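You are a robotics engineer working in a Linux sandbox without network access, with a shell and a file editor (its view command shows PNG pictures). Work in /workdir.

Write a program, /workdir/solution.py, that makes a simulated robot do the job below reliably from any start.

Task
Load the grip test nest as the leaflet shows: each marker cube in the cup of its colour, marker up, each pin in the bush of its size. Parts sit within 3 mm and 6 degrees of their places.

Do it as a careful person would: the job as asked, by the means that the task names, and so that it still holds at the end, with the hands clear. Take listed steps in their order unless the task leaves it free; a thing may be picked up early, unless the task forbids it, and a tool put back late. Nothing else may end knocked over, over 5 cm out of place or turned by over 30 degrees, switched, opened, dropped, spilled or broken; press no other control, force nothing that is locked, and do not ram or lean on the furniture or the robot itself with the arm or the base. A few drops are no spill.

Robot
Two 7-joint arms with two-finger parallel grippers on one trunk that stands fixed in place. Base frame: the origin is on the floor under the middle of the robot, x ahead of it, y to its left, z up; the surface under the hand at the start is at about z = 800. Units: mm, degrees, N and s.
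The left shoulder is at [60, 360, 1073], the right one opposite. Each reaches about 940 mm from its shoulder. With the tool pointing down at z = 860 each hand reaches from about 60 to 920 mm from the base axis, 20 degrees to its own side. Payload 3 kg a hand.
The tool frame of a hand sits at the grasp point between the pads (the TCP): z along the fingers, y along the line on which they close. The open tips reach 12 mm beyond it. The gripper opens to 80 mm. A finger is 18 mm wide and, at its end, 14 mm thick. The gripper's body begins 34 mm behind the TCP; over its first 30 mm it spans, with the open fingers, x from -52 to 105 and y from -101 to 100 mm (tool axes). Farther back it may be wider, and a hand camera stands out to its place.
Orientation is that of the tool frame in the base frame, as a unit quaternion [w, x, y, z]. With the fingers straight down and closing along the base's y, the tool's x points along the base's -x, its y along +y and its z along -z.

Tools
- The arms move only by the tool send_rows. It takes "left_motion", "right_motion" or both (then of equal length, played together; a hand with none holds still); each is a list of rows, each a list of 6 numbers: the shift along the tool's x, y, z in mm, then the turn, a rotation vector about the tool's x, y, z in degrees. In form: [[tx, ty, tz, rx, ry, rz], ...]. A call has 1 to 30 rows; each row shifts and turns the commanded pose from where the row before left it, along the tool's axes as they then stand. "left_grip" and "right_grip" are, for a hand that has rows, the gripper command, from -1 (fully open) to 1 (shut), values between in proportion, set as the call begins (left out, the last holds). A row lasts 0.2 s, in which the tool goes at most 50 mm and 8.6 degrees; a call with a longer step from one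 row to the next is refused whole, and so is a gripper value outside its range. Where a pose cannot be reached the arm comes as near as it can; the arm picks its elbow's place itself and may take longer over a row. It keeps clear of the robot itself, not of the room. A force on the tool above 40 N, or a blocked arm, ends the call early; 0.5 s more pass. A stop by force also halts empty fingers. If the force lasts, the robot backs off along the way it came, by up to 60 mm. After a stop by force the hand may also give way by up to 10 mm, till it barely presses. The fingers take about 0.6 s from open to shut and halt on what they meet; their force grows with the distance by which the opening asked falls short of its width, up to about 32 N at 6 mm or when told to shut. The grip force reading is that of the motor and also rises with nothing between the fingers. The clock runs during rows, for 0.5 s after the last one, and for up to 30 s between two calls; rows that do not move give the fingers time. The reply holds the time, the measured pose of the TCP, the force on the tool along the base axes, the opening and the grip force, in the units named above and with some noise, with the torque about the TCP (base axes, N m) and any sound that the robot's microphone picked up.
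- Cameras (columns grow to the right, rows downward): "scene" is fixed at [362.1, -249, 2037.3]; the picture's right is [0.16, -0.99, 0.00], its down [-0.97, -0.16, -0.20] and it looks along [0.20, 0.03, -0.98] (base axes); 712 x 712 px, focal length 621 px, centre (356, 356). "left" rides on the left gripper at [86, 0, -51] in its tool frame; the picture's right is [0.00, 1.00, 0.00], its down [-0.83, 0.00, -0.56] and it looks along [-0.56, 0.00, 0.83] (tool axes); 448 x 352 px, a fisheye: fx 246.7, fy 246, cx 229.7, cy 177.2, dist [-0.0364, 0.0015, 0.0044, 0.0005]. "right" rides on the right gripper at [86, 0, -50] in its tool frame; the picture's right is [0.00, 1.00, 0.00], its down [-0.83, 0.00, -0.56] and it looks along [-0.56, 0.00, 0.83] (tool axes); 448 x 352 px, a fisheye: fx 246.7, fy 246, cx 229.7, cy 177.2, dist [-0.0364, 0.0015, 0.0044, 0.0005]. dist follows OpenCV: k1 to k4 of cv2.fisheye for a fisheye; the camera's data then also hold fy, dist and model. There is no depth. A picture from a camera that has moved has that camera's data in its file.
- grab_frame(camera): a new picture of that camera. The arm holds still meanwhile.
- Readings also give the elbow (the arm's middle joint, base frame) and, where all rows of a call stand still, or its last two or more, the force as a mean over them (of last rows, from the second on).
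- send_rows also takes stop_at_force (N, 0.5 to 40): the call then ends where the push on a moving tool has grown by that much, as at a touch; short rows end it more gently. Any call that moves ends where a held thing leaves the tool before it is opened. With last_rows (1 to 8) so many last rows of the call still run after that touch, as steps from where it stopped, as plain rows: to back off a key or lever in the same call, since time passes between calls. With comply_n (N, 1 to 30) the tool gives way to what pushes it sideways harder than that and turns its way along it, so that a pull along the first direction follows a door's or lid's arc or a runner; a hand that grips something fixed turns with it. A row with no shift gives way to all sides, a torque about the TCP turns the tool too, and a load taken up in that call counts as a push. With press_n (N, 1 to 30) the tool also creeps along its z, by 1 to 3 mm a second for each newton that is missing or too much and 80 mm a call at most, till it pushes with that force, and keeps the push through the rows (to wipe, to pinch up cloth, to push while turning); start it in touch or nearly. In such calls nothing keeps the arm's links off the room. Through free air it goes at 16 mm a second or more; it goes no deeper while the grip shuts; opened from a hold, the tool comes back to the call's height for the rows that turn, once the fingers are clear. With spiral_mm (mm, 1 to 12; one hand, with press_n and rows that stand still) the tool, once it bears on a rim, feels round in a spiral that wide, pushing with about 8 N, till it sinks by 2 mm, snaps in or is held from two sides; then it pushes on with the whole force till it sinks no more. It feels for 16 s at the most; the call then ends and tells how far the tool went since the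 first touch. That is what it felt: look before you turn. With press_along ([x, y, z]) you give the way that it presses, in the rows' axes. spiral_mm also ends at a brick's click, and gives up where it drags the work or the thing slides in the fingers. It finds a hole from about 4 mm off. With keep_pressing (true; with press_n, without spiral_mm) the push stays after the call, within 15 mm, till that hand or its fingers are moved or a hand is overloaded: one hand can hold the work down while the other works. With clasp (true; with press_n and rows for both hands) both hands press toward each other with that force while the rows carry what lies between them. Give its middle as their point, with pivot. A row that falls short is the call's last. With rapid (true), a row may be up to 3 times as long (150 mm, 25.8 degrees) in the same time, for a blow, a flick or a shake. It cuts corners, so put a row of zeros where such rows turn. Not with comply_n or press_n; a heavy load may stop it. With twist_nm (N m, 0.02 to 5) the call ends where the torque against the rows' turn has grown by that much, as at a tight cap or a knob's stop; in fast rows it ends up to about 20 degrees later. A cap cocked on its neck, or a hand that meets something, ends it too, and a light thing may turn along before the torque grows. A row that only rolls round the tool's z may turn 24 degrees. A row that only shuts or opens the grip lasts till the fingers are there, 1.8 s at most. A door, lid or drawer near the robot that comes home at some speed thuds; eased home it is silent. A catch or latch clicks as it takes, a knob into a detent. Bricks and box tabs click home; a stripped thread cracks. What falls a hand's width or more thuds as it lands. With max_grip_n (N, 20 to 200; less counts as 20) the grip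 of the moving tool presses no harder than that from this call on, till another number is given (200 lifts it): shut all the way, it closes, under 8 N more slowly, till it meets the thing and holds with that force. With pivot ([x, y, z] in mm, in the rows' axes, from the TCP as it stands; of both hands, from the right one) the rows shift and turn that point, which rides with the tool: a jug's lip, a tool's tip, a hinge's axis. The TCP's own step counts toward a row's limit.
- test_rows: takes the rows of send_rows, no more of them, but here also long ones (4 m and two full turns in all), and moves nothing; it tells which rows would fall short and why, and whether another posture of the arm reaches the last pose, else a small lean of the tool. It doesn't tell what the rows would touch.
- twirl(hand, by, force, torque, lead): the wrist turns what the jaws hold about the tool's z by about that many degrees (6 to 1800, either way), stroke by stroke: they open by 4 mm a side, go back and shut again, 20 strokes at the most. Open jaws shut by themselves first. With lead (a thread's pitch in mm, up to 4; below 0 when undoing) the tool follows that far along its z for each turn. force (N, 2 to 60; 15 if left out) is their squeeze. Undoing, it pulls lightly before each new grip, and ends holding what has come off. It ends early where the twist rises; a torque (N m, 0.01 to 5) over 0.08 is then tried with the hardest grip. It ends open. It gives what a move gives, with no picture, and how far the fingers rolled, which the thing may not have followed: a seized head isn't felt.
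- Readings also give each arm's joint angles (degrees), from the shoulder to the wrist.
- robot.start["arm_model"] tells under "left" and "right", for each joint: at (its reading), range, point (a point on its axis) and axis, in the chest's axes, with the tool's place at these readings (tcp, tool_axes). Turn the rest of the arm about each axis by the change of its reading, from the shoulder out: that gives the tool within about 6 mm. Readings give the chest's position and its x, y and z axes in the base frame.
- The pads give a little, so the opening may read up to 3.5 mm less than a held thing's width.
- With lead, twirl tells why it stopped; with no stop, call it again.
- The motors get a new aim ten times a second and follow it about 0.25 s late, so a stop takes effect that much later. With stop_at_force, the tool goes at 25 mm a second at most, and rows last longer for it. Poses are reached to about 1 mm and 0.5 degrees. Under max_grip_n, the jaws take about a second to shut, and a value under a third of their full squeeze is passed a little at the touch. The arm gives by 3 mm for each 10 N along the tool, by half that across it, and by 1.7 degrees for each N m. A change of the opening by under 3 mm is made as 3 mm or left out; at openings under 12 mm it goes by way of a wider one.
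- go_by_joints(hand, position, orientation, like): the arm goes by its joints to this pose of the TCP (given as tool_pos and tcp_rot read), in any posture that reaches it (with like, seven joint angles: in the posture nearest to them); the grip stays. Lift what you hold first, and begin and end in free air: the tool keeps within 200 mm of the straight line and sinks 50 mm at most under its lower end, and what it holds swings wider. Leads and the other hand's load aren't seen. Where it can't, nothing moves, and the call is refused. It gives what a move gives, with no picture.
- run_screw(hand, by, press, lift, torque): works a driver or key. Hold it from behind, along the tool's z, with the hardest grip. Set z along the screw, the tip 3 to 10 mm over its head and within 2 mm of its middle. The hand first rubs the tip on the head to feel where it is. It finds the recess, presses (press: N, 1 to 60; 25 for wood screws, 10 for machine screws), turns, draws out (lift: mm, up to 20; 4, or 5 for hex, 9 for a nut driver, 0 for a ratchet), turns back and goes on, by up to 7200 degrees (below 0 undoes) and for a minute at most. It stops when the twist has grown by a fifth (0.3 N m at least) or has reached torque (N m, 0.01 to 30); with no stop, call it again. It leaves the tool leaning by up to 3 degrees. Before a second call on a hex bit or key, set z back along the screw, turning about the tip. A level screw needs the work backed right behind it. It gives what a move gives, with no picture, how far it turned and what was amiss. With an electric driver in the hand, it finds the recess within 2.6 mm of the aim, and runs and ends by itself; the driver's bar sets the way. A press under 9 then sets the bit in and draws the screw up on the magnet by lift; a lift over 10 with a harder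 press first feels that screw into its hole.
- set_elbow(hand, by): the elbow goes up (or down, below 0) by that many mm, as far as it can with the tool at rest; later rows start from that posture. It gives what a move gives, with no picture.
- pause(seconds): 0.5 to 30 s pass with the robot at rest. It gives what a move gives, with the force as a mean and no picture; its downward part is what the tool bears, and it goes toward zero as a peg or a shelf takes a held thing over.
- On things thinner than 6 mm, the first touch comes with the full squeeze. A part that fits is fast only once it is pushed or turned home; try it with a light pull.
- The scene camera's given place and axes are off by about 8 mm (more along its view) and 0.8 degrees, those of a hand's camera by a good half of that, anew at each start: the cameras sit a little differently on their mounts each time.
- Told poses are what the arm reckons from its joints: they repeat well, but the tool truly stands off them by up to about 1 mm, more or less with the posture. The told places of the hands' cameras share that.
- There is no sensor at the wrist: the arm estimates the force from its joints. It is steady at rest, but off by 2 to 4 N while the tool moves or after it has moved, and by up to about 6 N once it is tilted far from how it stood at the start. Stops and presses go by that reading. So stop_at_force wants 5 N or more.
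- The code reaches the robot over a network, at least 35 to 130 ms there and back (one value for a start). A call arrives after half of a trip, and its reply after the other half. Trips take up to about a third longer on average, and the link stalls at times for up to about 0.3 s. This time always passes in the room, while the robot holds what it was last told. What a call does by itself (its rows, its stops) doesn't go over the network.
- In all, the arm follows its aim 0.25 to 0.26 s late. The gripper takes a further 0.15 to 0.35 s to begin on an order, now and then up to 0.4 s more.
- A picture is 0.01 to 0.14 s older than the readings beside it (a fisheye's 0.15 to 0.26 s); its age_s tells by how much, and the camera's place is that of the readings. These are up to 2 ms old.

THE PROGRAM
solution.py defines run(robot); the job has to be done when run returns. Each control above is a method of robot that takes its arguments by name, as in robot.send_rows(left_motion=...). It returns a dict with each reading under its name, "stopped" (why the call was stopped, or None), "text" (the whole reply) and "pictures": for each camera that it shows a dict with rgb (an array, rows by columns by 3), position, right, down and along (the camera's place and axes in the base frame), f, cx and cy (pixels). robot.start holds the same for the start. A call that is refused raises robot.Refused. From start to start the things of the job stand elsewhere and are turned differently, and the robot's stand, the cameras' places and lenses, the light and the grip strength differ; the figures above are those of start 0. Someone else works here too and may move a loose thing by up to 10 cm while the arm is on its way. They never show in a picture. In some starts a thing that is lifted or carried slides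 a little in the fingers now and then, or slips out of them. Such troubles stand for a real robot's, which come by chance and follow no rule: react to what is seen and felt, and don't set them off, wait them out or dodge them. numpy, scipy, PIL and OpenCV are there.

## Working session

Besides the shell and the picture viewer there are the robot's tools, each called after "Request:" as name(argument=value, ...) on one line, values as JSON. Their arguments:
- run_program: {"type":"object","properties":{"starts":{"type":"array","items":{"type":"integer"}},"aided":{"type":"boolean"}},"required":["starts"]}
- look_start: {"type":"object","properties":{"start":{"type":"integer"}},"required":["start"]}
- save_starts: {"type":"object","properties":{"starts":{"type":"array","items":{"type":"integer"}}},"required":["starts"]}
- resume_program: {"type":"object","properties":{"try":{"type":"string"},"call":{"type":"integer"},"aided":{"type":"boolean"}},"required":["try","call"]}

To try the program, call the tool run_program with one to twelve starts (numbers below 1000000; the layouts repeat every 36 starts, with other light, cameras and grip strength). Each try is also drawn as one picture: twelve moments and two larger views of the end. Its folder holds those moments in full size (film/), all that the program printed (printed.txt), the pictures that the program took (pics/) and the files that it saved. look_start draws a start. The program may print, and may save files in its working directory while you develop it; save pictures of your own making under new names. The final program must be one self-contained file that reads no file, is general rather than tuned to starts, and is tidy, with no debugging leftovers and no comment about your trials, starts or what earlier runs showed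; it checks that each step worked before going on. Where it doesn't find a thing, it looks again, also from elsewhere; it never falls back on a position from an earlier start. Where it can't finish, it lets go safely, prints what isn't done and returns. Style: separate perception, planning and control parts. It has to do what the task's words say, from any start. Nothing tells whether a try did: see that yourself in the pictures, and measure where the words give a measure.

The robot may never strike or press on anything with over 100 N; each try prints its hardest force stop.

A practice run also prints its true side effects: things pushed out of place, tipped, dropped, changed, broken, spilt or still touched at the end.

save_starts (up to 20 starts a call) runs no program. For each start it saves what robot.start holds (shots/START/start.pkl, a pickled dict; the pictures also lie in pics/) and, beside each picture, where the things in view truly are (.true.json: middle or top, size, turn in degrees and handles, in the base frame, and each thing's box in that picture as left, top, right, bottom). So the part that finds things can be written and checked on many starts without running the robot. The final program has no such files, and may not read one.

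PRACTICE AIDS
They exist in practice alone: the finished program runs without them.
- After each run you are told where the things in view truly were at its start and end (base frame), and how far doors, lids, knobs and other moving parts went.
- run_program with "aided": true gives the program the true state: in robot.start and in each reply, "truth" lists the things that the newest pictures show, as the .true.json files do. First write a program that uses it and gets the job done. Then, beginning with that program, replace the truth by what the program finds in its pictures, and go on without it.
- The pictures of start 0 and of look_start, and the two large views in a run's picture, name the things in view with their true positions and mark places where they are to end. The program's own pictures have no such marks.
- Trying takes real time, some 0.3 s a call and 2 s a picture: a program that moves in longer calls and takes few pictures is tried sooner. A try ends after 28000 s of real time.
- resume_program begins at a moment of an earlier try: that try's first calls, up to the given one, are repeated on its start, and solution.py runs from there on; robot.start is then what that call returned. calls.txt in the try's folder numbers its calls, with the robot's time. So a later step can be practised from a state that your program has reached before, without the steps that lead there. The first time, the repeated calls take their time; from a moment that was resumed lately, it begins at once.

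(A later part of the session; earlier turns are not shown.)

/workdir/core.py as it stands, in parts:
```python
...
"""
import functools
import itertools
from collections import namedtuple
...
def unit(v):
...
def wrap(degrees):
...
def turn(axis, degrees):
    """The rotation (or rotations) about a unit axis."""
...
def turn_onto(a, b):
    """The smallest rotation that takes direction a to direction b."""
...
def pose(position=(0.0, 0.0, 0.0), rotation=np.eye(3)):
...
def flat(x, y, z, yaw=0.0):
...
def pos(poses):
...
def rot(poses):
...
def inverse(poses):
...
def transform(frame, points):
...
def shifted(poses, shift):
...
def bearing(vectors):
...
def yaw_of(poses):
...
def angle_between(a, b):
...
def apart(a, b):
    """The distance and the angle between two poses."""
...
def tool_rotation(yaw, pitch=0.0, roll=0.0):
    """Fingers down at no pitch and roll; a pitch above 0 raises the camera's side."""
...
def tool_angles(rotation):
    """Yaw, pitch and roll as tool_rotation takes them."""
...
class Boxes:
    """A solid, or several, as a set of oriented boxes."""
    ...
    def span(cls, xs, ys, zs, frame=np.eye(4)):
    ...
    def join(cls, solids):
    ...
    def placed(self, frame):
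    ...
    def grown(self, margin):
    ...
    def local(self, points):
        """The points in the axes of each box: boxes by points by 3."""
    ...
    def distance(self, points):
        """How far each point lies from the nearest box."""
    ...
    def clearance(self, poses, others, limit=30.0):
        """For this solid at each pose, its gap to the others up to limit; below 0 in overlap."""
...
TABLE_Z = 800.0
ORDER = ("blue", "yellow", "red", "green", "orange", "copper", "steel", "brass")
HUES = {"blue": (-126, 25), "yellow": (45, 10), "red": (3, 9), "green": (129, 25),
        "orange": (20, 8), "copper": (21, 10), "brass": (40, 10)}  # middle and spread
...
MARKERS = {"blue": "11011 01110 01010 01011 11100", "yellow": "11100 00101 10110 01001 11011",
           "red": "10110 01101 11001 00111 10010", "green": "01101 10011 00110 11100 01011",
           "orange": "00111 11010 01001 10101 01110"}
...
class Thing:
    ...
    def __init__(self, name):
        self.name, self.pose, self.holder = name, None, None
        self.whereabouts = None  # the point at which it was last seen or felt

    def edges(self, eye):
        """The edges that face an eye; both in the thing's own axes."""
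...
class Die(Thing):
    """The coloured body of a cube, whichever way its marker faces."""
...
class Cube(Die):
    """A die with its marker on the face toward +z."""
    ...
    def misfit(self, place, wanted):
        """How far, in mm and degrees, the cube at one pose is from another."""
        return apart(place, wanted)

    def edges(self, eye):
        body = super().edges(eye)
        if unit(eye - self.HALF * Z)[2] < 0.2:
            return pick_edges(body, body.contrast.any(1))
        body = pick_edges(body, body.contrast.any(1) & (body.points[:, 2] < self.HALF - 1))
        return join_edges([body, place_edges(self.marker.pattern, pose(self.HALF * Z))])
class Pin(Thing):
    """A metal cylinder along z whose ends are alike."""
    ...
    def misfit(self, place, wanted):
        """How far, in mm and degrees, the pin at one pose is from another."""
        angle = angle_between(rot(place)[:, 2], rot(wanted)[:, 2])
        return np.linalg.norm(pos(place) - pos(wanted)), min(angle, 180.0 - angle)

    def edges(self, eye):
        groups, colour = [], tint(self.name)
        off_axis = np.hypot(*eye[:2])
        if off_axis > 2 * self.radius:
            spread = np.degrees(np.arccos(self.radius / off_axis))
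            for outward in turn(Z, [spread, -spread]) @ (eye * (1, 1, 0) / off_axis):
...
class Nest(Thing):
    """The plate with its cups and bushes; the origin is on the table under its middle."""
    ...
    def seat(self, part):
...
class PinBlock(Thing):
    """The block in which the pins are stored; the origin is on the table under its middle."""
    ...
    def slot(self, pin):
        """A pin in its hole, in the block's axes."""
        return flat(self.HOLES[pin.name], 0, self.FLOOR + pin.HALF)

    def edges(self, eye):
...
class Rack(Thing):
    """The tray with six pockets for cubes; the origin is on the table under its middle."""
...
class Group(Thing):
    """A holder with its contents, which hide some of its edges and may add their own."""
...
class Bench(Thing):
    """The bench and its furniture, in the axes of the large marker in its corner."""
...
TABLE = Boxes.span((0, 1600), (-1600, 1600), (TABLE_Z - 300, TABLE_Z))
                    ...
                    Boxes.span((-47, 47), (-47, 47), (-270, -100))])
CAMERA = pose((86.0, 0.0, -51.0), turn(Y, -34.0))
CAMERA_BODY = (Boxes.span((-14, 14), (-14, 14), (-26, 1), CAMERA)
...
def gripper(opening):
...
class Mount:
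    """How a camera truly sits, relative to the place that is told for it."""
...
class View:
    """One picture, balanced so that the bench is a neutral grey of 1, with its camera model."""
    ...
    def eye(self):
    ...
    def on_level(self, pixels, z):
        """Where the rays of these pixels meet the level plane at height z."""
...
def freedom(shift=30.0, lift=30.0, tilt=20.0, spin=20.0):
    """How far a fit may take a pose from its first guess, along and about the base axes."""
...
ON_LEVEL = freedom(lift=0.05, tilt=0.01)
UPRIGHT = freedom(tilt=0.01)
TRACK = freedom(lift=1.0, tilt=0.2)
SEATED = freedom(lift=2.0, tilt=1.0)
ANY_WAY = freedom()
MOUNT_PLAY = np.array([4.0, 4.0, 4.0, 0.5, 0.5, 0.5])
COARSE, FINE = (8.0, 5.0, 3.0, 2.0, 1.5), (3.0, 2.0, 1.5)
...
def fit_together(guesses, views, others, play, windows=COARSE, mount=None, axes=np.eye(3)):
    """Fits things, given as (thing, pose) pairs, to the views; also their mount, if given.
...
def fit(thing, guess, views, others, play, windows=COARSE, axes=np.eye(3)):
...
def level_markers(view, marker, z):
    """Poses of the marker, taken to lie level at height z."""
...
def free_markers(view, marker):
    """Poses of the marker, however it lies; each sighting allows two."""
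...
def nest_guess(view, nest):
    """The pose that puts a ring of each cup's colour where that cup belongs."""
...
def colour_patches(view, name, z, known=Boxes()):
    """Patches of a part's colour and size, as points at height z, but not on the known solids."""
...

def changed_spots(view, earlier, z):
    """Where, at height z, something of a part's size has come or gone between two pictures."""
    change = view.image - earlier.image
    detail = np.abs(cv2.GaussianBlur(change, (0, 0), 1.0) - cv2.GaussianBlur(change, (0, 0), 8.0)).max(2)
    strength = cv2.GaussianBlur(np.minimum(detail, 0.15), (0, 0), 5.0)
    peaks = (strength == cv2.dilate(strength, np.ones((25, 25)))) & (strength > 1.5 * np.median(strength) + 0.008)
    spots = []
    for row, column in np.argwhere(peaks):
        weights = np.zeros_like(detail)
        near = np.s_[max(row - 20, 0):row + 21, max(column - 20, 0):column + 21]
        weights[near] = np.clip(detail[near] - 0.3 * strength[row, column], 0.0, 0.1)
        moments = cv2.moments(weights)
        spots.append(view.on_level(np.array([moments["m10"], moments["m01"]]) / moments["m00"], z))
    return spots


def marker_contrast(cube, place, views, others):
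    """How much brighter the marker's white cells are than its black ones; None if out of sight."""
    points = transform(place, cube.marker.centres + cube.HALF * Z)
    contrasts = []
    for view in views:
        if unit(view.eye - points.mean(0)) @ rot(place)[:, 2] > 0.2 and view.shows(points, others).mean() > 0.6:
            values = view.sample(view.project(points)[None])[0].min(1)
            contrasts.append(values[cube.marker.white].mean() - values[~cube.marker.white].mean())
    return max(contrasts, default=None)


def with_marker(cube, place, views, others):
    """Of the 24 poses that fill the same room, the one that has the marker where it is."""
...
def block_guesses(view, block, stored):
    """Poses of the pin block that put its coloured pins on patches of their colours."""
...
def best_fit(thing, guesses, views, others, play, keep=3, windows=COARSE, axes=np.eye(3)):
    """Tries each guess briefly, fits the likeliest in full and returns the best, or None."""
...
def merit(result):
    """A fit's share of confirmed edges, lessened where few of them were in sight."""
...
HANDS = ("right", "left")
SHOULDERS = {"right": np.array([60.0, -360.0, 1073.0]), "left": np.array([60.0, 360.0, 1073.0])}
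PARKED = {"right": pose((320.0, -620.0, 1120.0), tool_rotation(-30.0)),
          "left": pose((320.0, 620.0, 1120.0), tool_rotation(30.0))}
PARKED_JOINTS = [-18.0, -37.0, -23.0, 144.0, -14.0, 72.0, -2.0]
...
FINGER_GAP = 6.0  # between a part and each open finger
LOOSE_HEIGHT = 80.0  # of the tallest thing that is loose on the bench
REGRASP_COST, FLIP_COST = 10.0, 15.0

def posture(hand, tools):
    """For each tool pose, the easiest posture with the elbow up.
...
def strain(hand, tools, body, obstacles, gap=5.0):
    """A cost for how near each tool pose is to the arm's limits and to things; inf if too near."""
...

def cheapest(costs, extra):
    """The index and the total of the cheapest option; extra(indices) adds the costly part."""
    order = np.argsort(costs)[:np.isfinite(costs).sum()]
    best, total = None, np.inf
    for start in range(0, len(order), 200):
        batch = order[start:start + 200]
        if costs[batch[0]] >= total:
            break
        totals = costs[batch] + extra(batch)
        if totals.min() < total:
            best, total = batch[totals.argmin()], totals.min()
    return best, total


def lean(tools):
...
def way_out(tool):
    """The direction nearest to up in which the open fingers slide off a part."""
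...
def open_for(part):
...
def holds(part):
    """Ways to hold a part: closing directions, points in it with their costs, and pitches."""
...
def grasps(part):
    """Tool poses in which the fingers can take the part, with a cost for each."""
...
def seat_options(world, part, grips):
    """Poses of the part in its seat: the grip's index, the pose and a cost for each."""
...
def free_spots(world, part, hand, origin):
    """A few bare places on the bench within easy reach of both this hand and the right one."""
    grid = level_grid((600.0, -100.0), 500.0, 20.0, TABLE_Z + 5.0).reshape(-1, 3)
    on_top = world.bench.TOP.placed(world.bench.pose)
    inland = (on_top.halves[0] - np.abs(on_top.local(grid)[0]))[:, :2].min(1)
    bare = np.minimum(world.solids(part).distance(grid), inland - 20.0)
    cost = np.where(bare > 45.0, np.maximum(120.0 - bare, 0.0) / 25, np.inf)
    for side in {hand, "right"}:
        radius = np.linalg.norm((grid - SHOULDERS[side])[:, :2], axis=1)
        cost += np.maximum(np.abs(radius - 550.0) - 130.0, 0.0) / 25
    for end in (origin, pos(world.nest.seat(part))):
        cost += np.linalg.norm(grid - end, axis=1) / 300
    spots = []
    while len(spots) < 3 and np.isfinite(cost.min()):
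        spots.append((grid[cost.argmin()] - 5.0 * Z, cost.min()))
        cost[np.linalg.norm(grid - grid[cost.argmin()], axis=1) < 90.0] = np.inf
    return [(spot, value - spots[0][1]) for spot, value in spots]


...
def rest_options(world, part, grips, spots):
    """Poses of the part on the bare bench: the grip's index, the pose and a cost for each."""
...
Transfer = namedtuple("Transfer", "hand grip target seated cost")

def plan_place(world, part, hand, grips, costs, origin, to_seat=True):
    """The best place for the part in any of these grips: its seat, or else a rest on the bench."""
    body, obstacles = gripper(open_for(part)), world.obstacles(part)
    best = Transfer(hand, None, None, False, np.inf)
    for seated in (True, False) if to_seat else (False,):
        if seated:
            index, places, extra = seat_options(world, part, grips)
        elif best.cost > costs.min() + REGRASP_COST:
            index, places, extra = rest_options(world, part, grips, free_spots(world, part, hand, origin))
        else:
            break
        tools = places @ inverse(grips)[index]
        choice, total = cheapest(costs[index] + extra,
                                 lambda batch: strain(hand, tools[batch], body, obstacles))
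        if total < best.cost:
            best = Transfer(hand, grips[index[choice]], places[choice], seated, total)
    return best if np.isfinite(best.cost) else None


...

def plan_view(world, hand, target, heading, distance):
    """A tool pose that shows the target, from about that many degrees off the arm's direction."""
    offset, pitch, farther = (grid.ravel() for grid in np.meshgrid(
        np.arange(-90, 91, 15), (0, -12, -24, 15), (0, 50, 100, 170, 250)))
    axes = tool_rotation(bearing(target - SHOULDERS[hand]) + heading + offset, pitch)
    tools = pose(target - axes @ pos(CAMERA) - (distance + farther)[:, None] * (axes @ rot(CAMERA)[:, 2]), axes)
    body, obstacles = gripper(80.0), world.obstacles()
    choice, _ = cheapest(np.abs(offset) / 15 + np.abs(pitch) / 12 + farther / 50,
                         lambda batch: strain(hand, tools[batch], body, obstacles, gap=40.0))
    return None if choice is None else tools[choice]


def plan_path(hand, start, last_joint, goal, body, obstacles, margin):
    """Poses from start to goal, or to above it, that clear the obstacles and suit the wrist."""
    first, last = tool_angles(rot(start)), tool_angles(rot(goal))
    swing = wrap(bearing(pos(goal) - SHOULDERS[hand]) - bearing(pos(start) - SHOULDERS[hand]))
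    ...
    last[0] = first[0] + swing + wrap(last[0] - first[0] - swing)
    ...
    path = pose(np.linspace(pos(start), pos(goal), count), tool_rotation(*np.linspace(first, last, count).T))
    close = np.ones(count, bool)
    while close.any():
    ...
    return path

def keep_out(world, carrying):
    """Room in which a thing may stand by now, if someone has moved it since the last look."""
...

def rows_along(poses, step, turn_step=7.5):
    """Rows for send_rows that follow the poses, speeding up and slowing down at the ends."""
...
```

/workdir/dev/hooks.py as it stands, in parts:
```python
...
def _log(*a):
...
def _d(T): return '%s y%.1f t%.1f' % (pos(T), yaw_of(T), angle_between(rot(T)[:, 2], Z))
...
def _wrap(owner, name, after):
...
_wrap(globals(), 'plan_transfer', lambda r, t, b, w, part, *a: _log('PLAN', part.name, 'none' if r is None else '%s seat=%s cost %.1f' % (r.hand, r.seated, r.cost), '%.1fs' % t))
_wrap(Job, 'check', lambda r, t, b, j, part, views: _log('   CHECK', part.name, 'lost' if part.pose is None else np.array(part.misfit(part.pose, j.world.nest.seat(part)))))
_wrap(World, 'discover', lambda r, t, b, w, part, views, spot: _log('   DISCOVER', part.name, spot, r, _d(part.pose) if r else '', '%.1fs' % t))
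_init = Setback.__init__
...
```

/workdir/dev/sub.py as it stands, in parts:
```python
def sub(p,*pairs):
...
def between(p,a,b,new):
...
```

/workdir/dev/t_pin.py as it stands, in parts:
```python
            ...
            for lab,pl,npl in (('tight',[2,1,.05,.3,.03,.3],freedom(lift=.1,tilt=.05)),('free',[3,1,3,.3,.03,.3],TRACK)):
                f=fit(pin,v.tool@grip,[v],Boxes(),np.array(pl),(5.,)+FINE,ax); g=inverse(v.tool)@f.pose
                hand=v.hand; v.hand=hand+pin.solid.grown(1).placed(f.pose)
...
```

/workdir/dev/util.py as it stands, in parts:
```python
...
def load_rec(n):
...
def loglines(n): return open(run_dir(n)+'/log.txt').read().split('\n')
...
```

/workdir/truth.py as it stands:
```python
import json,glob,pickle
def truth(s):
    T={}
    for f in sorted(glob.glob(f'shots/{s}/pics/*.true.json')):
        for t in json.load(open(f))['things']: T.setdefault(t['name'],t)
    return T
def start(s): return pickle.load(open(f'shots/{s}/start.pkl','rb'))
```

View /workdir/v/a.png

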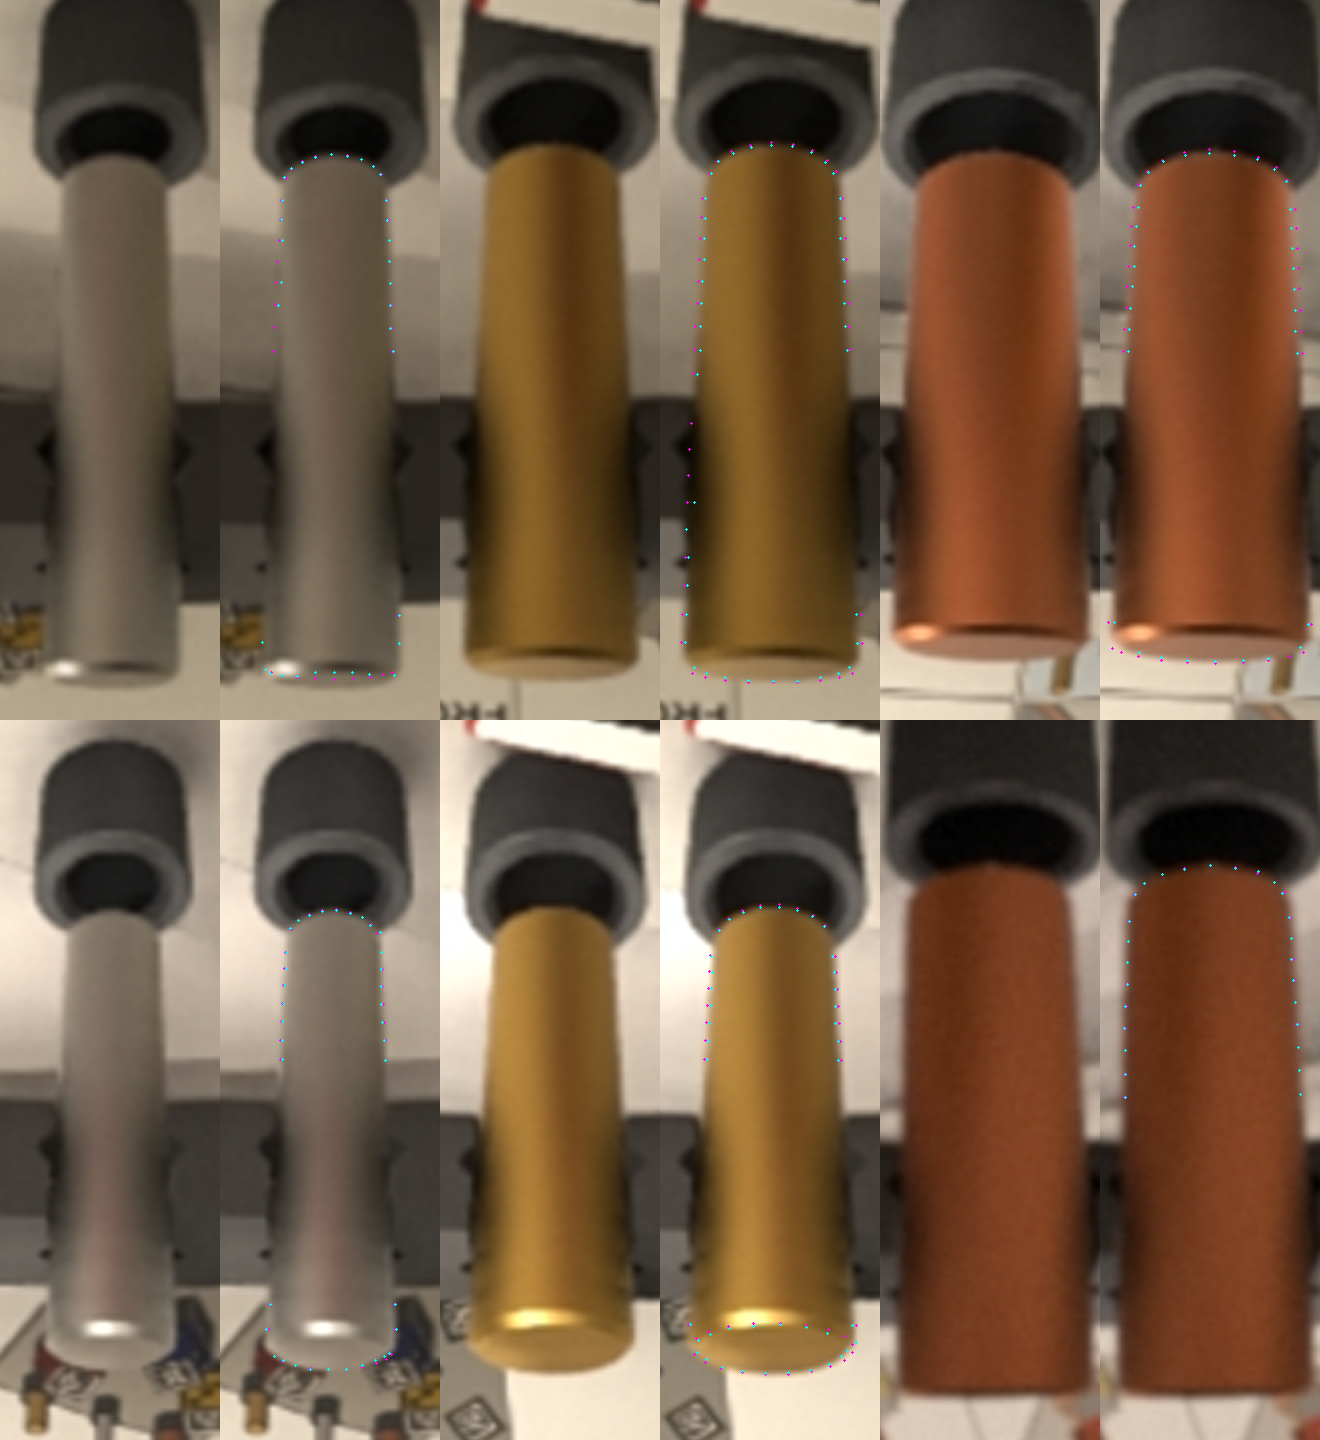

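```bash
cd /workdir/dev && sed -i -e "s/for lab,pl,npl in (.*/for lab,pl,npl in (('tight',[2,1,.05,.3,.03,.3],freedom(lift=.1,tilt=.05)),):/" -e "s/f=fit(pin,v.tool@grip,\[v\],Boxes(),/f=fit(pin,v.tool@grip,[v],Boxes.span((-25,25),(-25,25),(-40,-4),v.tool),/" t_pin.py && python t_pin.py | cut -c1-200; cat > t_diff.py <<'E'
from util import *
ims=[]
for n,pairs in [((7,31),[(41,),(225,),(247,)]),((7,30),[(187,)]),((7,5),[(196,)])]:
    V,M=load_rec(n); sc=[i for i in V if V[i].cam=='scene']; L=loglines(n); print(n,sc)
    for (i,) in pairs:
        e=max(k for k in sc if k<i) if i!=247 else sorted(k for k in sc if k<i)[-2]
        v,earlier=V[i],V[e]
        change = v.image - earlier.image
        detail = np.abs(cv2.GaussianBlur(change, (0, 0), 1.0) - cv2.GaussianBlur(change, (0, 0), 8.0)).max(2)
        strength = cv2.GaussianBlur(np.minimum(detail, 0.15), (0, 0), 5.0)
        peaks = (strength == cv2.dilate(strength, np.ones((25, 25)))) & (strength > 1.2 * np.median(strength))
        P=sorted([(strength[r,c]/np.median(strength),v.on_level([c,r],818)[:2].round()) for r,c in np.argwhere(peaks)],key=lambda t:-t[0])
        print(i,e,'median %.4f'%np.median(strength),[('%.1f'%a,b.tolist()) for a,b in P if b[0]>380][:9])
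        ims.append(cv2.resize(np.clip(strength*3000,0,255).astype(np.uint8),(400,400)))
cv2.imwrite('/workdir/v/a.png',np.hstack(ims))
E
python t_diff.py
```

```text
(7, 30) steel right pitch -12 direct z 850.6 850.6
    tight d [2.07 1.16 0.  ] m0.66 nest z800.1 n88 touch [-1.98  0.29 -0.22] end [-1.98  0.29 -0.22] | with cubes z800.4 n160 [-1.85  0.01] [-1.85  0.01]
(7, 30) brass right pitch -13 SPIRAL z 870.0 851.5
    tight d [1.08 1.11 0.  ] m0.81 nest z800.0 n67 touch [ 0.82  0.49 18.5 ] end [1.78 5.26 0.  ] | with cubes z800.1 n105 [0.3  0.51] [1.26 5.27]
(7, 16) copper right pitch -12 SPIRAL z 871.4 852.6
    tight d [-0.55  0.05  0.  ] m0.81 nest z800.0 n73 touch [-0.19 -0.31 18.65] end [-2.92  0.07 -0.15] | with cubes z800.6 n117 [-0.39 -0.5 ] [-3.11 -0.12]
(7, 16) steel right pitch -2 SPIRAL z 870.2 850.5
    tight d [0.33 0.14 0.  ] m0.71 nest z800.0 n102 touch [ 1.2   0.25 19.83] end [1.56 3.83 0.14] | with cubes z800.5 n210 [0.87 0.26] [1.23 3.84]
(7, 16) brass right pitch -0 direct z 852.7 852.2
    tight d [ 0.06 -0.03  0.  ] m0.79 nest z800.1 n81 touch [-0.06  1.05  0.45] end [-0.78  0.59 -0.05] | with cubes z800.1 n187 [-0.89  0.98] [-1.61  0.52]
(7, 31) copper right pitch -1 SPIRAL z 870.8 851.3
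    tight d [1.01 0.79 0.  ] m0.81 nest z800.1 n105 touch [ 0.22  0.25 19.42] end [ 0.06  2.08 -0.09] | with cubes z800.4 n161 [ 0.4  -0.26] [0.23 1.58]
(7, 31) steel right pitch -30 direct z 859.0 859.1
    tight d [ 0.06  1.11 -0.  ] m0.47 nest z800.0 n35 touch [-0.61  0.32  0.34] end [-0.64  0.2   0.44] | with cubes z800.3 n65 [-0.18  0.05] [-0.21 -0.07]
(7, 31) brass right pitch 0 direct z 853.1 853.1
    tight d [1.24 0.98 0.  ] m0.81 nest z800.0 n65 touch [-0.09  0.47  0.39] end [-0.09  0.47  0.39] | with cubes z800.0 n173 [0.02 0.33] [0.02 0.33]
(7, 5) copper left pitch -22 SPIRAL z 874.3 852.2
    tight d [2.03 0.62 0.  ] m0.82 nest z800.3 n98 touch [-4.72 -0.04 21.52] end [-0.88 -0.42 -0.6 ] | with cubes z800.3 n99 [-4.75 -0.05] [-0.9  -0.43]
(7, 5) brass right pitch -2 direct z 853.1 852.2
    tight d [-0.58 -0.18  0.  ] m0.80 nest z800.1 n55 touch [0.54 0.49 0.33] end [-0.15 -0.83 -0.57] | with cubes z800.3 n129 [0.71 0.35] [ 0.02 -0.96]
(7, 31) [5, 30, 41, 76, 87, 120, 144, 155, 188, 212, 225, 247, 297, 321]
41 30 median 0.0040 [('27.6', [740.0, -902.0]), ('19.0', [826.0, -943.0]), ('19.0', [888.0, -950.0]), ('11.4', [844.0, -1016.0]), ('11.1', [796.0, -1008.0]), ('9.5', [637.0, -890.0]), ('7.7', [934.0, -889.0]), ('1.7', [455.0, -164.0]), ('1.6', [481.0, -356.0])]
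225 212 median 0.0041 [('32.7', [763.0, -57.0]), ('25.4', [773.0, 133.0]), ('2.3', [504.0, -141.0]), ('2.1', [529.0, -217.0]), ('1.9', [455.0, -173.0]), ('1.8', [443.0, -274.0]), ('1.7', [558.0, 73.0]), ('1.6', [437.0, -125.0]), ('1.6', [384.0, -349.0])]
247 212 median 0.0039 [('34.0', [749.0, -154.0]), ('26.2', [773.0, 133.0]), ('1.6', [441.0, -501.0]), ('1.5', [451.0, -659.0]), ('1.4', [762.0, -430.0]), ('1.4', [455.0, -619.0]), ('1.4', [1340.0, -587.0]), ('1.3', [474.0, -361.0]), ('1.3', [484.0, -581.0])]
(7, 30) [5, 30, 53, 96, 120, 144, 176, 187, 242, 284]
187 176 median 0.0065 [('4.9', [842.0, 232.0]), ('2.8', [863.0, 317.0]), ('1.4', [1168.0, -760.0]), ('1.4', [825.0, -963.0]), ('1.4', [633.0, 521.0]), ('1.4', [687.0, -269.0]), ('1.4', [1085.0, -419.0]), ('1.4', [1461.0, 413.0]), ('1.4', [966.0, 715.0])]
(7, 5) [5, 30, 52, 75, 99, 123, 147, 172, 185, 196, 251, 291]
196 185 median 0.0058 [('5.2', [761.0, 332.0]), ('1.4', [983.0, -731.0]), ('1.4', [673.0, -287.0]), ('1.4', [576.0, 142.0]), ('1.4', [1421.0, 377.0]), ('1.4', [868.0, -845.0]), ('1.4', [415.0, 282.0]), ('1.3', [1068.0, 590.0]), ('1.3', [486.0, 551.0])]
```

View /workdir/v/a.png

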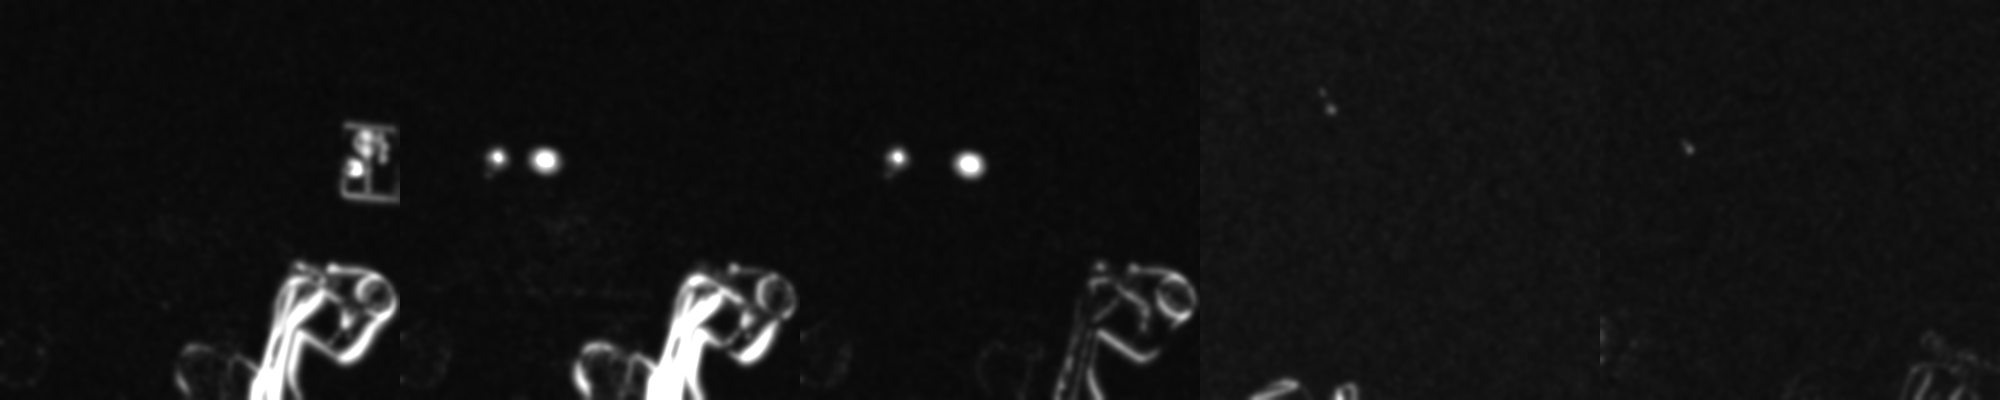

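```bash
cd /workdir && cp -r src src_v1 && cat > /tmp/e.py <<'E'
import sys; sys.path.insert(0,'/workdir/dev')
from sub import *
sub('a_geometry.py',("import functools\n","import contextlib\nimport functools\n"))
sub('b_shapes.py',
('''        self.name, self.pose, self.holder = name, None, None
        self.whereabouts = None  # the point at which it was last seen or felt
''','''        self.name, self.pose, self.holder = name, None, None
        self.store = None  # the holder in which it belongs before the job
        self.whereabouts = None  # the point at which it was last seen or felt
'''),
('''        return apart(place, wanted)

''','''        return apart(place, wanted)

    def drop(self, place):
        """How far its lowest point lies below its middle."""
        return self.HALF * np.abs(rot(place)[2]).sum()

'''),
('''min(angle, 180.0 - angle)

''','''min(angle, 180.0 - angle)

    def drop(self, place):
        """How far its lowest point lies below its middle."""
        return self.HALF * abs(place[2, 2]) + self.radius * np.hypot(*place[:2, 2])

'''),
('''        return flat(self.HOLES[pin.name], 0, self.FLOOR + pin.HALF)
''','''        return flat(self.HOLES[pin.name], 0, self.FLOOR + pin.HALF)
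'''),
('''CAMERA = pose(''','''BETWEEN_FINGERS = Boxes.span((-25, 25), (-25, 25), (-40, -4))
CAMERA = pose('''))
sub('c_view.py',("SEATED = freedom(lift=2.0, tilt=1.0)\n",""))
between('d_detect.py','def changed_spots','def marker_contrast','''def changed_spots(view, earlier, z):
    """Where something of a part's size has come or gone between two pictures.

    Returns points at height z, each with its strength as a multiple of the pictures' grain.
    """
    change = view.image - earlier.image
    detail = cv2.GaussianBlur(change, (0, 0), 1.0) - cv2.GaussianBlur(change, (0, 0), 8.0)
    detail = np.abs(detail).max(2)
    strength = cv2.GaussianBlur(np.minimum(detail, 0.15), (0, 0), 5.0)
    grain = np.median(strength) + 1e-4
    peaks = (strength == cv2.dilate(strength, np.ones((25, 25)))) & (strength > 1.8 * grain)
    spots = []
    for row, column in np.argwhere(peaks):
        weights = np.zeros_like(detail)
        near = np.s_[max(row - 20, 0):row + 21, max(column - 20, 0):column + 21]
        weights[near] = np.clip(detail[near] - 0.3 * strength[row, column] - grain, 1e-6, 0.1)
        moments = cv2.moments(weights)
        middle = np.array([moments["m10"], moments["m01"]]) / moments["m00"]
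        spots.append((view.on_level(middle, z), strength[row, column] / grain))
    return spots


''')
E
python /tmp/e.py && cat > src/e_world.py <<'E'
# ---- What is known about the bench ----

CLEAR_FIT, FAIR_FIT, FAINT_FIT = 0.72, 0.5, 0.38  # merits
TOLERANCE = (3.0, 6.0)  # mm and degrees, of a part in its seat
SEARCH_Z = TABLE_Z + 18.0  # about the middle of a part that lies loose


def within(misfit, limits):
    return misfit[0] <= limits[0] and misfit[1] <= limits[1]


def search_stances(part):
    """Rotations in which a loose part may have come to rest: the level ones, then leaning ones."""
    if isinstance(part, Cube):
        return [turn(Z, np.arange(0, 90, 15)),
                [turn(Z, way) @ turn(X, tilt) @ turn(Z, yaw)
                 for way in range(0, 360, 45) for tilt in (18, 36) for yaw in (0, 30, 60)]]
    return [[np.eye(3), *turn(Z, np.arange(0, 180, 15)) @ turn(X, 90)],
            [turn(Z, way) @ turn(X, tilt) for way in range(0, 360, 24) for tilt in (25, 50, 72)]]


def levelled(part, place):
    """The pose, made exactly level if it nearly is."""
    axes = rot(place).T
    if isinstance(part, Cube):
        axis = axes[np.abs(axes[:, 2]).argmax()]
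    else:
        axis = axes[2] if abs(axes[2, 2]) > 0.7 else unit(Z - axes[2, 2] * axes[2])
    axis = axis * np.sign(axis[2])
    if angle_between(axis, Z) > 4.0:
        return place
    return pose(pos(place), turn_onto(axis, Z) @ rot(place))


class World:
    """The things on the bench, kept up to date from pictures."""

    def __init__(self):
        self.bench, self.nest, self.rack, self.block = Bench(), Nest(), Rack(), PinBlock()
        self.fixtures = [self.bench, self.nest, self.rack, self.block]
        self.parts = [Cube(name) if name in MARKERS else Pin(name) for name in ORDER]
        for part in self.parts:
            if part.name in Rack.POCKETS:
                part.holder = part.store = self.rack
            if part.name in PinBlock.HOLES:
                part.holder = part.store = self.block

    # Bookkeeping

    def contents(self, holder):
        return [part for part in self.parts if part.holder is holder]

    def to_do(self):
        return [part for part in self.parts if part.holder is not self.nest]

    def solids(self, *without):
        return Boxes.join(thing.solid.placed(thing.pose) for thing in self.fixtures + self.parts
                          if thing.pose is not None and thing not in without)

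    def obstacles(self, *without):
        return TABLE + self.solids(*without)

    def inland(self, points):
        """How far the points lie within the edges of the bench."""
        top = self.bench.TOP.placed(self.bench.pose)
        return (top.halves[0] - np.abs(top.local(points)[0]))[:, :2].min(1)

    def stowed(self, holder):
        """The holder's contents, each with its pose in the holder's axes."""
        return [(part, holder.slot(part) if part.pose is None or holder.pose is None
                 else inverse(holder.pose) @ part.pose) for part in self.contents(holder)]

    def put(self, thing, place):
        """Notes a thing's pose; what it holds goes with it."""
        for part, slot in self.stowed(thing):
            self.put(part, place @ slot)
        thing.pose, thing.whereabouts = place, pos(place)

    def set_holder(self, part, holder):
        part.holder = holder
        self.nest.filled = {seated.name for seated in self.contents(self.nest)}

    def forget(self, part):
        part.pose = None
        self.set_holder(part, None)

    def sits_in(self, part, holder, limits=TOLERANCE):
        return within(part.misfit(part.pose, holder.pose @ holder.slot(part)), limits)

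    def at_rest(self, thing):
        """A thing's last pose, set level and to its proper height where that is known."""
        if thing in self.fixtures:
            return flat(*pos(thing.pose)[:2], TABLE_Z, yaw_of(thing.pose))
        place = levelled(thing, thing.pose)
        height = pos(thing.holder.slot(thing))[2] if thing.holder else thing.drop(place)
        gap = TABLE_Z + height - pos(place)[2]
        return shifted(place, gap * Z) if thing.holder or abs(gap) < 3.5 else place

    # Following things from picture to picture

    def guesses(self, thing, view):
        """Rough poses of a thing from one whole picture."""
        if thing is self.bench:
            return level_markers(view, thing.marker, TABLE_Z)
        if thing is self.block:
            return block_guesses(view, thing, self.contents(thing))
        if thing in (self.nest, self.rack):
            found = [nest_guess(view, thing)] if thing is self.nest else []
            for part, slot in self.stowed(thing):
                if isinstance(part, Cube):
                    top = slot @ pose(part.HALF * Z)
                    markers = level_markers(view, part.marker, TABLE_Z + pos(top)[2])
                    found += [marker @ inverse(top) for marker in markers]
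            return found
        if isinstance(thing, Cube):
            centre = TABLE_Z + thing.HALF if thing.pose is None else pos(thing.pose)[2]
            return [shifted(marker, -thing.HALF * Z)
                    for marker in level_markers(view, thing.marker, centre + thing.HALF)]
        return []

    def sighting(self, thing, views, play=TRACK):
        """The best fit of a thing, near its last pose or else anywhere; None if there is none."""
        contents = self.stowed(thing)
        model = Group(thing, contents, with_edges=thing is self.block) if contents else thing
        best = None
        if thing.pose is not None:
            others = self.solids(thing, *self.contents(thing))
            best = max((fit(model, self.at_rest(thing), views, others, play, windows)
                        for windows in (FINE, COARSE)), key=merit)
        if merit(best) < CLEAR_FIT or isinstance(thing, Cube):
            guesses = [guess for view in views for guess in self.guesses(thing, view)]
            fresh = best_fit(model, guesses, views, Boxes(), play)
            if merit(fresh) > max(merit(best) + 0.05, FAIR_FIT):
                best = fresh
        return best if merit(best) > FAINT_FIT else None

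    def see(self, thing, views, play=TRACK):
        """Brings a thing up to date, its holder first; False if the views don't show it."""
        if thing.holder:
            self.see(thing.holder, views, np.minimum(play, TRACK))
        found = self.sighting(thing, views, play)
        if found is None:
            return False
        self.put(thing, found.pose)
        if thing.holder and not self.sits_in(thing, thing.holder, (8.0, 20.0)):
            self.set_holder(thing, None)
        return True

    def glance(self, view):
        """From a distant view, notes the fixtures that are new or have clearly moved."""
        for thing in self.fixtures:
            found = self.sighting(thing, [view], ON_LEVEL)
            if found and (thing.pose is None or not within(apart(found.pose, thing.pose), (6, 3))):
                self.put(thing, found.pose)

    def confirm(self, part, views):
        """Keeps the part for loaded only if the views show it in its seat."""
        play = freedom(lift=2.0, tilt=5.0) if isinstance(part, Cube) else ON_LEVEL
        if not (self.see(part, views, play) and self.sits_in(part, self.nest)):
            self.forget(part)

    # Finding a part that is lost

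    def coloured_spots(self, part, view):
        if part.name not in HUES:
            return []
        patches = colour_patches(view, part.name, SEARCH_Z, self.solids(part).grown(4.0))
        return [patch.mean(0) for patch in patches]

    def leads(self, part, overview, earlier_overviews, searched):
        """Spots on the bench at which a lost part may be, the likeliest first."""
        known = [pos(holder.pose @ holder.slot(part)) for holder in (part.store, self.nest) if holder]
        last = known[0] if part.whereabouts is None else part.whereabouts
        leads = [(spot * (1, 1, 0) + SEARCH_Z * Z, 4.0) for spot in (last, *known)]
        leads += [(spot, 6.0) for spot in self.coloured_spots(part, overview)]
        for age, earlier in enumerate(earlier_overviews):
            leads += [(spot, min(strength, 16.0) / 6.0 ** age)
                      for spot, strength in changed_spots(overview, earlier, SEARCH_Z)]

        def doubt(lead):
            spot, strength = lead
            repeats = sum(np.linalg.norm(spot - other) < 20.0 for other in searched)
            return np.linalg.norm(spot - last) / 150.0 - np.log2(strength) + 2.0 * repeats

        spots = []
        for spot, _ in sorted(leads, key=doubt):
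            if self.inland(spot[None]) > 0 and all(np.linalg.norm(spot - s) > 15.0 for s in spots):
                spots.append(spot)
        return spots

    def dropped(self, part, spot, axes):
        """The part with these axes, let down at a spot till it touches."""
        heights = np.arange(TABLE_Z + 130.0, TABLE_Z, -2.0)
        places = pose(spot * (1, 1, 0) + heights[:, None] * Z, axes)
        touching = part.solid.clearance(places, self.obstacles(part), 5.0) < -1.5
        return places[max(touching.argmax() - 1, 0) if touching.any() else -1]

    def plain_guesses(self, part, views, spot):
        """A cube wherever its marker shows; a pin upright in any hole near the spot."""
        if isinstance(part, Cube):
            return [marker @ pose(-part.HALF * Z)
                    for view in views for marker in free_markers(view, part.marker)]
        holes = [holder.pose @ holder.slot(pin) for holder in (self.block, self.nest)
                 for pin in self.parts if isinstance(pin, Pin)
                 and pin.radius >= part.radius and pin.holder is not holder]
        return [hole for hole in holes if np.linalg.norm((pos(hole) - spot)[:2]) < 70.0]

    def discover(self, part, views, spot):
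        """Looks for a loose part near a spot, however it may stand, lie or lean."""
        others = self.solids(part)
        best = best_fit(part, self.plain_guesses(part, views, spot), views, others, ANY_WAY)
        body = Die(part.name) if isinstance(part, Cube) else part
        spots = [spot, *(spot + 12.0 * way for way in (X, Y, -X, -Y))]
        spots += [patch for view in views[:1] for patch in self.coloured_spots(part, view)[:2]]
        for stances in search_stances(part):
            if merit(best) < CLEAR_FIT:
                guesses = [self.dropped(part, point, axes) for axes in stances for point in spots]
                best = max(best, best_fit(body, guesses, views, others, ANY_WAY, 6), key=merit)
        if merit(best) < FAIR_FIT:
            return False
        place = with_marker(part, best.pose, views, others) if isinstance(part, Cube) else best.pose
        self.put(part, fit(part, levelled(part, place), views, others, TRACK, FINE).pose)
        for holder in filter(None, (part.store, self.nest)):
            if self.sits_in(part, holder, (12.0, 6.0)):
                self.see(holder, views)
                if self.sits_in(part, holder, TOLERANCE if holder is self.nest else (5.0, 6.0)):
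                    self.set_holder(part, holder)
        return True

    # How the cameras sit

    def calibrate_hand(self, things, views):
        """Finds how a hand's camera sits from several views of these things, which stand level."""
        mount, lead = views[0].mount, things[0]
        mount.offset = np.eye(4)
        sightings = [self.sighting(lead, [view], UPRIGHT) for view in views]
        if None in sightings:
            return False
        # Each view has the thing off its true place by the same shift in the camera's axes.
        terms = np.concatenate([np.c_[X, Y, -rot(view.camera)] for view in views])
        height = pos(self.at_rest(lead))[2]
        seen = np.concatenate([pos(found.pose) - height * Z for found in sightings])
        solution = np.linalg.lstsq(terms, seen, rcond=None)[0]
        if np.abs(terms @ solution - seen).max() > 5.0:
            return False
        mount.offset = pose(solution[2:])
        whole = lead.holder or lead
        self.put(whole, shifted(whole.pose, np.r_[solution[:2] - pos(lead.pose)[:2], 0.0]))
        things = [thing for thing in things if self.see(thing, views, ON_LEVEL)]
        if not things:
            return False
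        results = fit_together([(thing, thing.pose) for thing in things], views, self.solids(*things),
                               freedom(lift=0.3, tilt=0.05), (3.0, *FINE), mount)
        for thing, result in zip(things, results):
            self.put(thing, result.pose)
        return merit(results[0]) > FAIR_FIT

    def calibrate_scene(self, view, known):
        """Finds how the fixed camera sits from things that the hands' cameras have measured."""
        found = self.sighting(known[0], [view], ON_LEVEL)
        if found:
            error = pos(known[0].pose) - pos(found.pose)
            view.mount.offset = view.mount.offset @ pose(error @ rot(view.camera))
            fit_together([(thing, thing.pose) for thing in known], [view], Boxes(),
                         freedom(0.3, 0.3, 0.01, 0.05), COARSE[1:], view.mount)


# ---- A part in the fingers ----

# Its play along and about three axes: level between the pads, across them, and downward.
# A pin shows little of its distance, so the height at which it was gripped has to stand in.
STEADY = {Cube: np.array([2.0, 1.0, 2.0, 0.4, 1.5, 0.4]),
          Pin: np.array([2.0, 1.0, 0.05, 0.3, 0.03, 0.3])}
SLID = np.array([8.0, 1.0, 15.0, 0.3, 0.03, 0.3])
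SWUNG = np.array([8.0, 1.0, 15.0, 0.3, 25.0, 0.3])


def clamped(part, grip):
    """A part's pose in the tool's axes once the pads have centred and squared it."""
    axes = rot(grip).T
    if isinstance(part, Cube):
        normal = axes[np.abs(axes[:, 1]).argmax()]
        squaring = turn_onto(normal, np.sign(normal[1]) * Y)
    else:
        squaring = turn_onto(axes[2], unit(axes[2] * (1, 0, 1)))
    return pose(pos(grip) * (1, 0, 1), squaring @ rot(grip))


def see_held(part, grip, view):
    """The part's pose in the tool's axes, also where it has slid or swung between the pads."""
    down = unit(-rot(view.tool)[2] * (1, 0, 1))
    level = np.cross(Y, down)
    axes = rot(view.tool) @ np.c_[level, Y, down]
    slides = [pose(a * down + b * level) for a in (-4, 0, 5, 10, 15, 20) for b in (-6, 0, 6)]
    swings = [pose(a * down, turn(Y, b)) for a in (0, 6, 12) for b in range(-80, 81, 10)]
    best = fit(part, view.tool @ grip, [view], Boxes(), STEADY[type(part)], COARSE[1:], axes)
    for moves, play in ((slides, SLID), (swings, SWUNG)):
        guesses = [view.tool @ move @ grip for move in moves]
        moved = best_fit(part, guesses, [view], Boxes(), play, axes=axes)
        if (merit(moved) > max(merit(best) + 0.08, FAIR_FIT)
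                and not within(part.misfit(moved.pose, best.pose), (4.0, 5.0))):
            best = moved
    if merit(best) < FAINT_FIT:
        return grip
    if isinstance(part, Pin):  # its lower end is the one that counts
        hidden = BETWEEN_FINGERS.placed(view.tool)
        best = fit(part, best.pose, [view], hidden, STEADY[Pin], COARSE[1:], axes)
    return inverse(view.tool) @ best.pose


E
cat > /tmp/e.py <<'E'
import sys; sys.path.insert(0,'/workdir/dev')
from sub import *
sub('f_plan.py',
('''LOOSE_HEIGHT = 80.0  # of the tallest thing that is loose on the bench
''','''EASY_REACH = 550.0  # level distance from the shoulder
LOOSE_HEIGHT, FURNITURE_HEIGHT = 80.0, 270.0  # of the tallest things on the bench
'''),
('''    on_top = world.bench.TOP.placed(world.bench.pose)
    inland = (on_top.halves[0] - np.abs(on_top.local(grid)[0]))[:, :2].min(1)
    bare = np.minimum(world.solids(part).distance(grid), inland - 20.0)
''','''    bare = np.minimum(world.solids(part).distance(grid), world.inland(grid) - 20.0)
'''),
("np.abs(radius - 550.0)","np.abs(radius - EASY_REACH)"),
('''def cheapest(''','''# A hand's tool pose at which a step has failed, and the cost of trying one like it again.
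Failure = namedtuple("Failure", "hand tool blame")


def distrust(failures, hand, tools):
    cost = np.zeros(len(tools))
    for failure in failures:
        trace = np.einsum("nij,ij->n", rot(tools), rot(failure.tool))
        alike = trace > 1 + 2 * np.cos(np.radians(18.0))
        near = np.linalg.norm(pos(tools) - pos(failure.tool), axis=1) < 30.0
        cost += failure.blame * (failure.hand == hand) * alike * near
    return cost


def cheapest('''))
between('f_plan.py','def plan_place','def plan_view','''def plan_place(world, part, hand, grips, costs, origin, failures, to_seat=True):
    """The best place for the part in any of these grips: its seat, or else a rest on the bench."""
    body, obstacles = gripper(open_for(part)), world.obstacles(part)
    best = Transfer(hand, None, None, False, np.inf)
    for seated in (True, False) if to_seat else (False,):
        if seated:
            index, places, extra = seat_options(world, part, grips)
        elif best.cost > costs.min() + REGRASP_COST:
            spots = free_spots(world, part, hand, origin)
            index, places, extra = rest_options(world, part, grips, spots)
        else:
            break
        tools = places @ inverse(grips)[index]
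        choice, total = cheapest(costs[index] + extra + distrust(failures, hand, tools),
                                 lambda batch: strain(hand, tools[batch], body, obstacles))
        if total < best.cost:
            best = Transfer(hand, grips[index[choice]], places[choice], seated, total)
    return best if np.isfinite(best.cost) else None


def plan_transfer(world, part, failures):
    """The best next carry for a part at rest; None if no hand can take it."""
    tools, own_costs = grasps(part)
    body, obstacles = gripper(open_for(part)), world.obstacles(part)
    plans = []
    for hand in HANDS:
        costs = own_costs + strain(hand, tools, body, obstacles) + distrust(failures, hand, tools)
        usable = np.isfinite(costs)
        if usable.any():
            plans.append(plan_place(world, part, hand, inverse(tools[usable]) @ part.pose,
                                    costs[usable], pos(part.pose), failures))
    return min(filter(None, plans), key=lambda plan: plan.cost, default=None)


''')
between('f_plan.py','def plan_path','    close = np.ones','''def plan_path(hand, start, last_joint, goal, body, obstacles, margin, bend):
    """Poses from start to goal, or to above it, that clear the obstacles and suit the wrist.

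    With bend from 0 to 1 the middle of the way is drawn toward easy reach.
    """
    first, last = tool_angles(rot(start)), tool_angles(rot(goal))
    swing = wrap(bearing(pos(goal) - SHOULDERS[hand]) - bearing(pos(start) - SHOULDERS[hand]))
    swing -= (1 if hand == "right" else -1) * (posture(hand, goal[None])[1][0] - last_joint)
    last[0] = first[0] + swing + wrap(last[0] - first[0] - swing)
    count = int(max(apart(start, goal)[0] / 18.0, np.linalg.norm(last - first) / 4.0) + 40 * bend) + 2
    points = np.linspace(pos(start), pos(goal), count)
    outward = (points - SHOULDERS[hand]) * (1, 1, 0)
    pull = bend * np.sin(np.linspace(0.0, np.pi, count))[:, None]
    points += pull * (EASY_REACH * unit(outward) - outward)
    path = pose(points, tool_rotation(*np.linspace(first, last, count).T))
''')
between('f_plan.py','def keep_out','def rows_along','''def keep_out(world, carried):
    """Room in which a thing may stand that is not known, or has been moved since the last look."""
    if world.bench.pose is None:
        return TABLE.placed(pose(FURNITURE_HEIGHT * Z))
    if not carried or any(part.pose is None for part in world.parts if part is not carried):
        return TABLE.placed(pose(LOOSE_HEIGHT * Z))
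    x, y, _ = np.add(Nest.PLATE, 90.0)
    height = LOOSE_HEIGHT if world.nest.filled else 54.0
    return Boxes.span((-x, x), (-y, y), (0, height), world.nest.pose)


''')
E
python /tmp/e.py && cat > src/g_control.py <<'E'
# ======================================================================================
# Control
# ======================================================================================

STILL = [[0.0] * 6]
ROWS_PER_CALL = 30
TOUCH_FORCE, PUSH_FORCE = 7.0, 12.0
HOVER = 9.0  # of a held part over the rim of its seat, or over the bench, for the last look
ATTEMPTS = 30  # carries and setbacks for one part
ROUNDS = 3  # of loading and inspecting
SWEEP = [(x, y, SEARCH_Z) for y in (-800.0, -500.0, -200.0, 100.0, 400.0) for x in (450.0, 780.0)]


class Setback(Exception):
    """A step did not work, but the job can go on from a fresh look."""

    blame = 7.0  # the cost, in planning, of trying the same pose again


class Slip(Setback):
    """The part has left the fingers, which says little against the way it was held."""

    blame = 2.0


class Missing(Exception):
    """A thing is nowhere to be seen."""


class Arm:
    """One arm with its gripper and camera, and the part that it holds."""

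    def __init__(self, robot, hand):
        self.robot, self.hand, self.mount = robot, hand, Mount()
        self.part = self.grip = None
        self.caution = 0.0  # added to the room that its paths leave
        self.note(robot.start)
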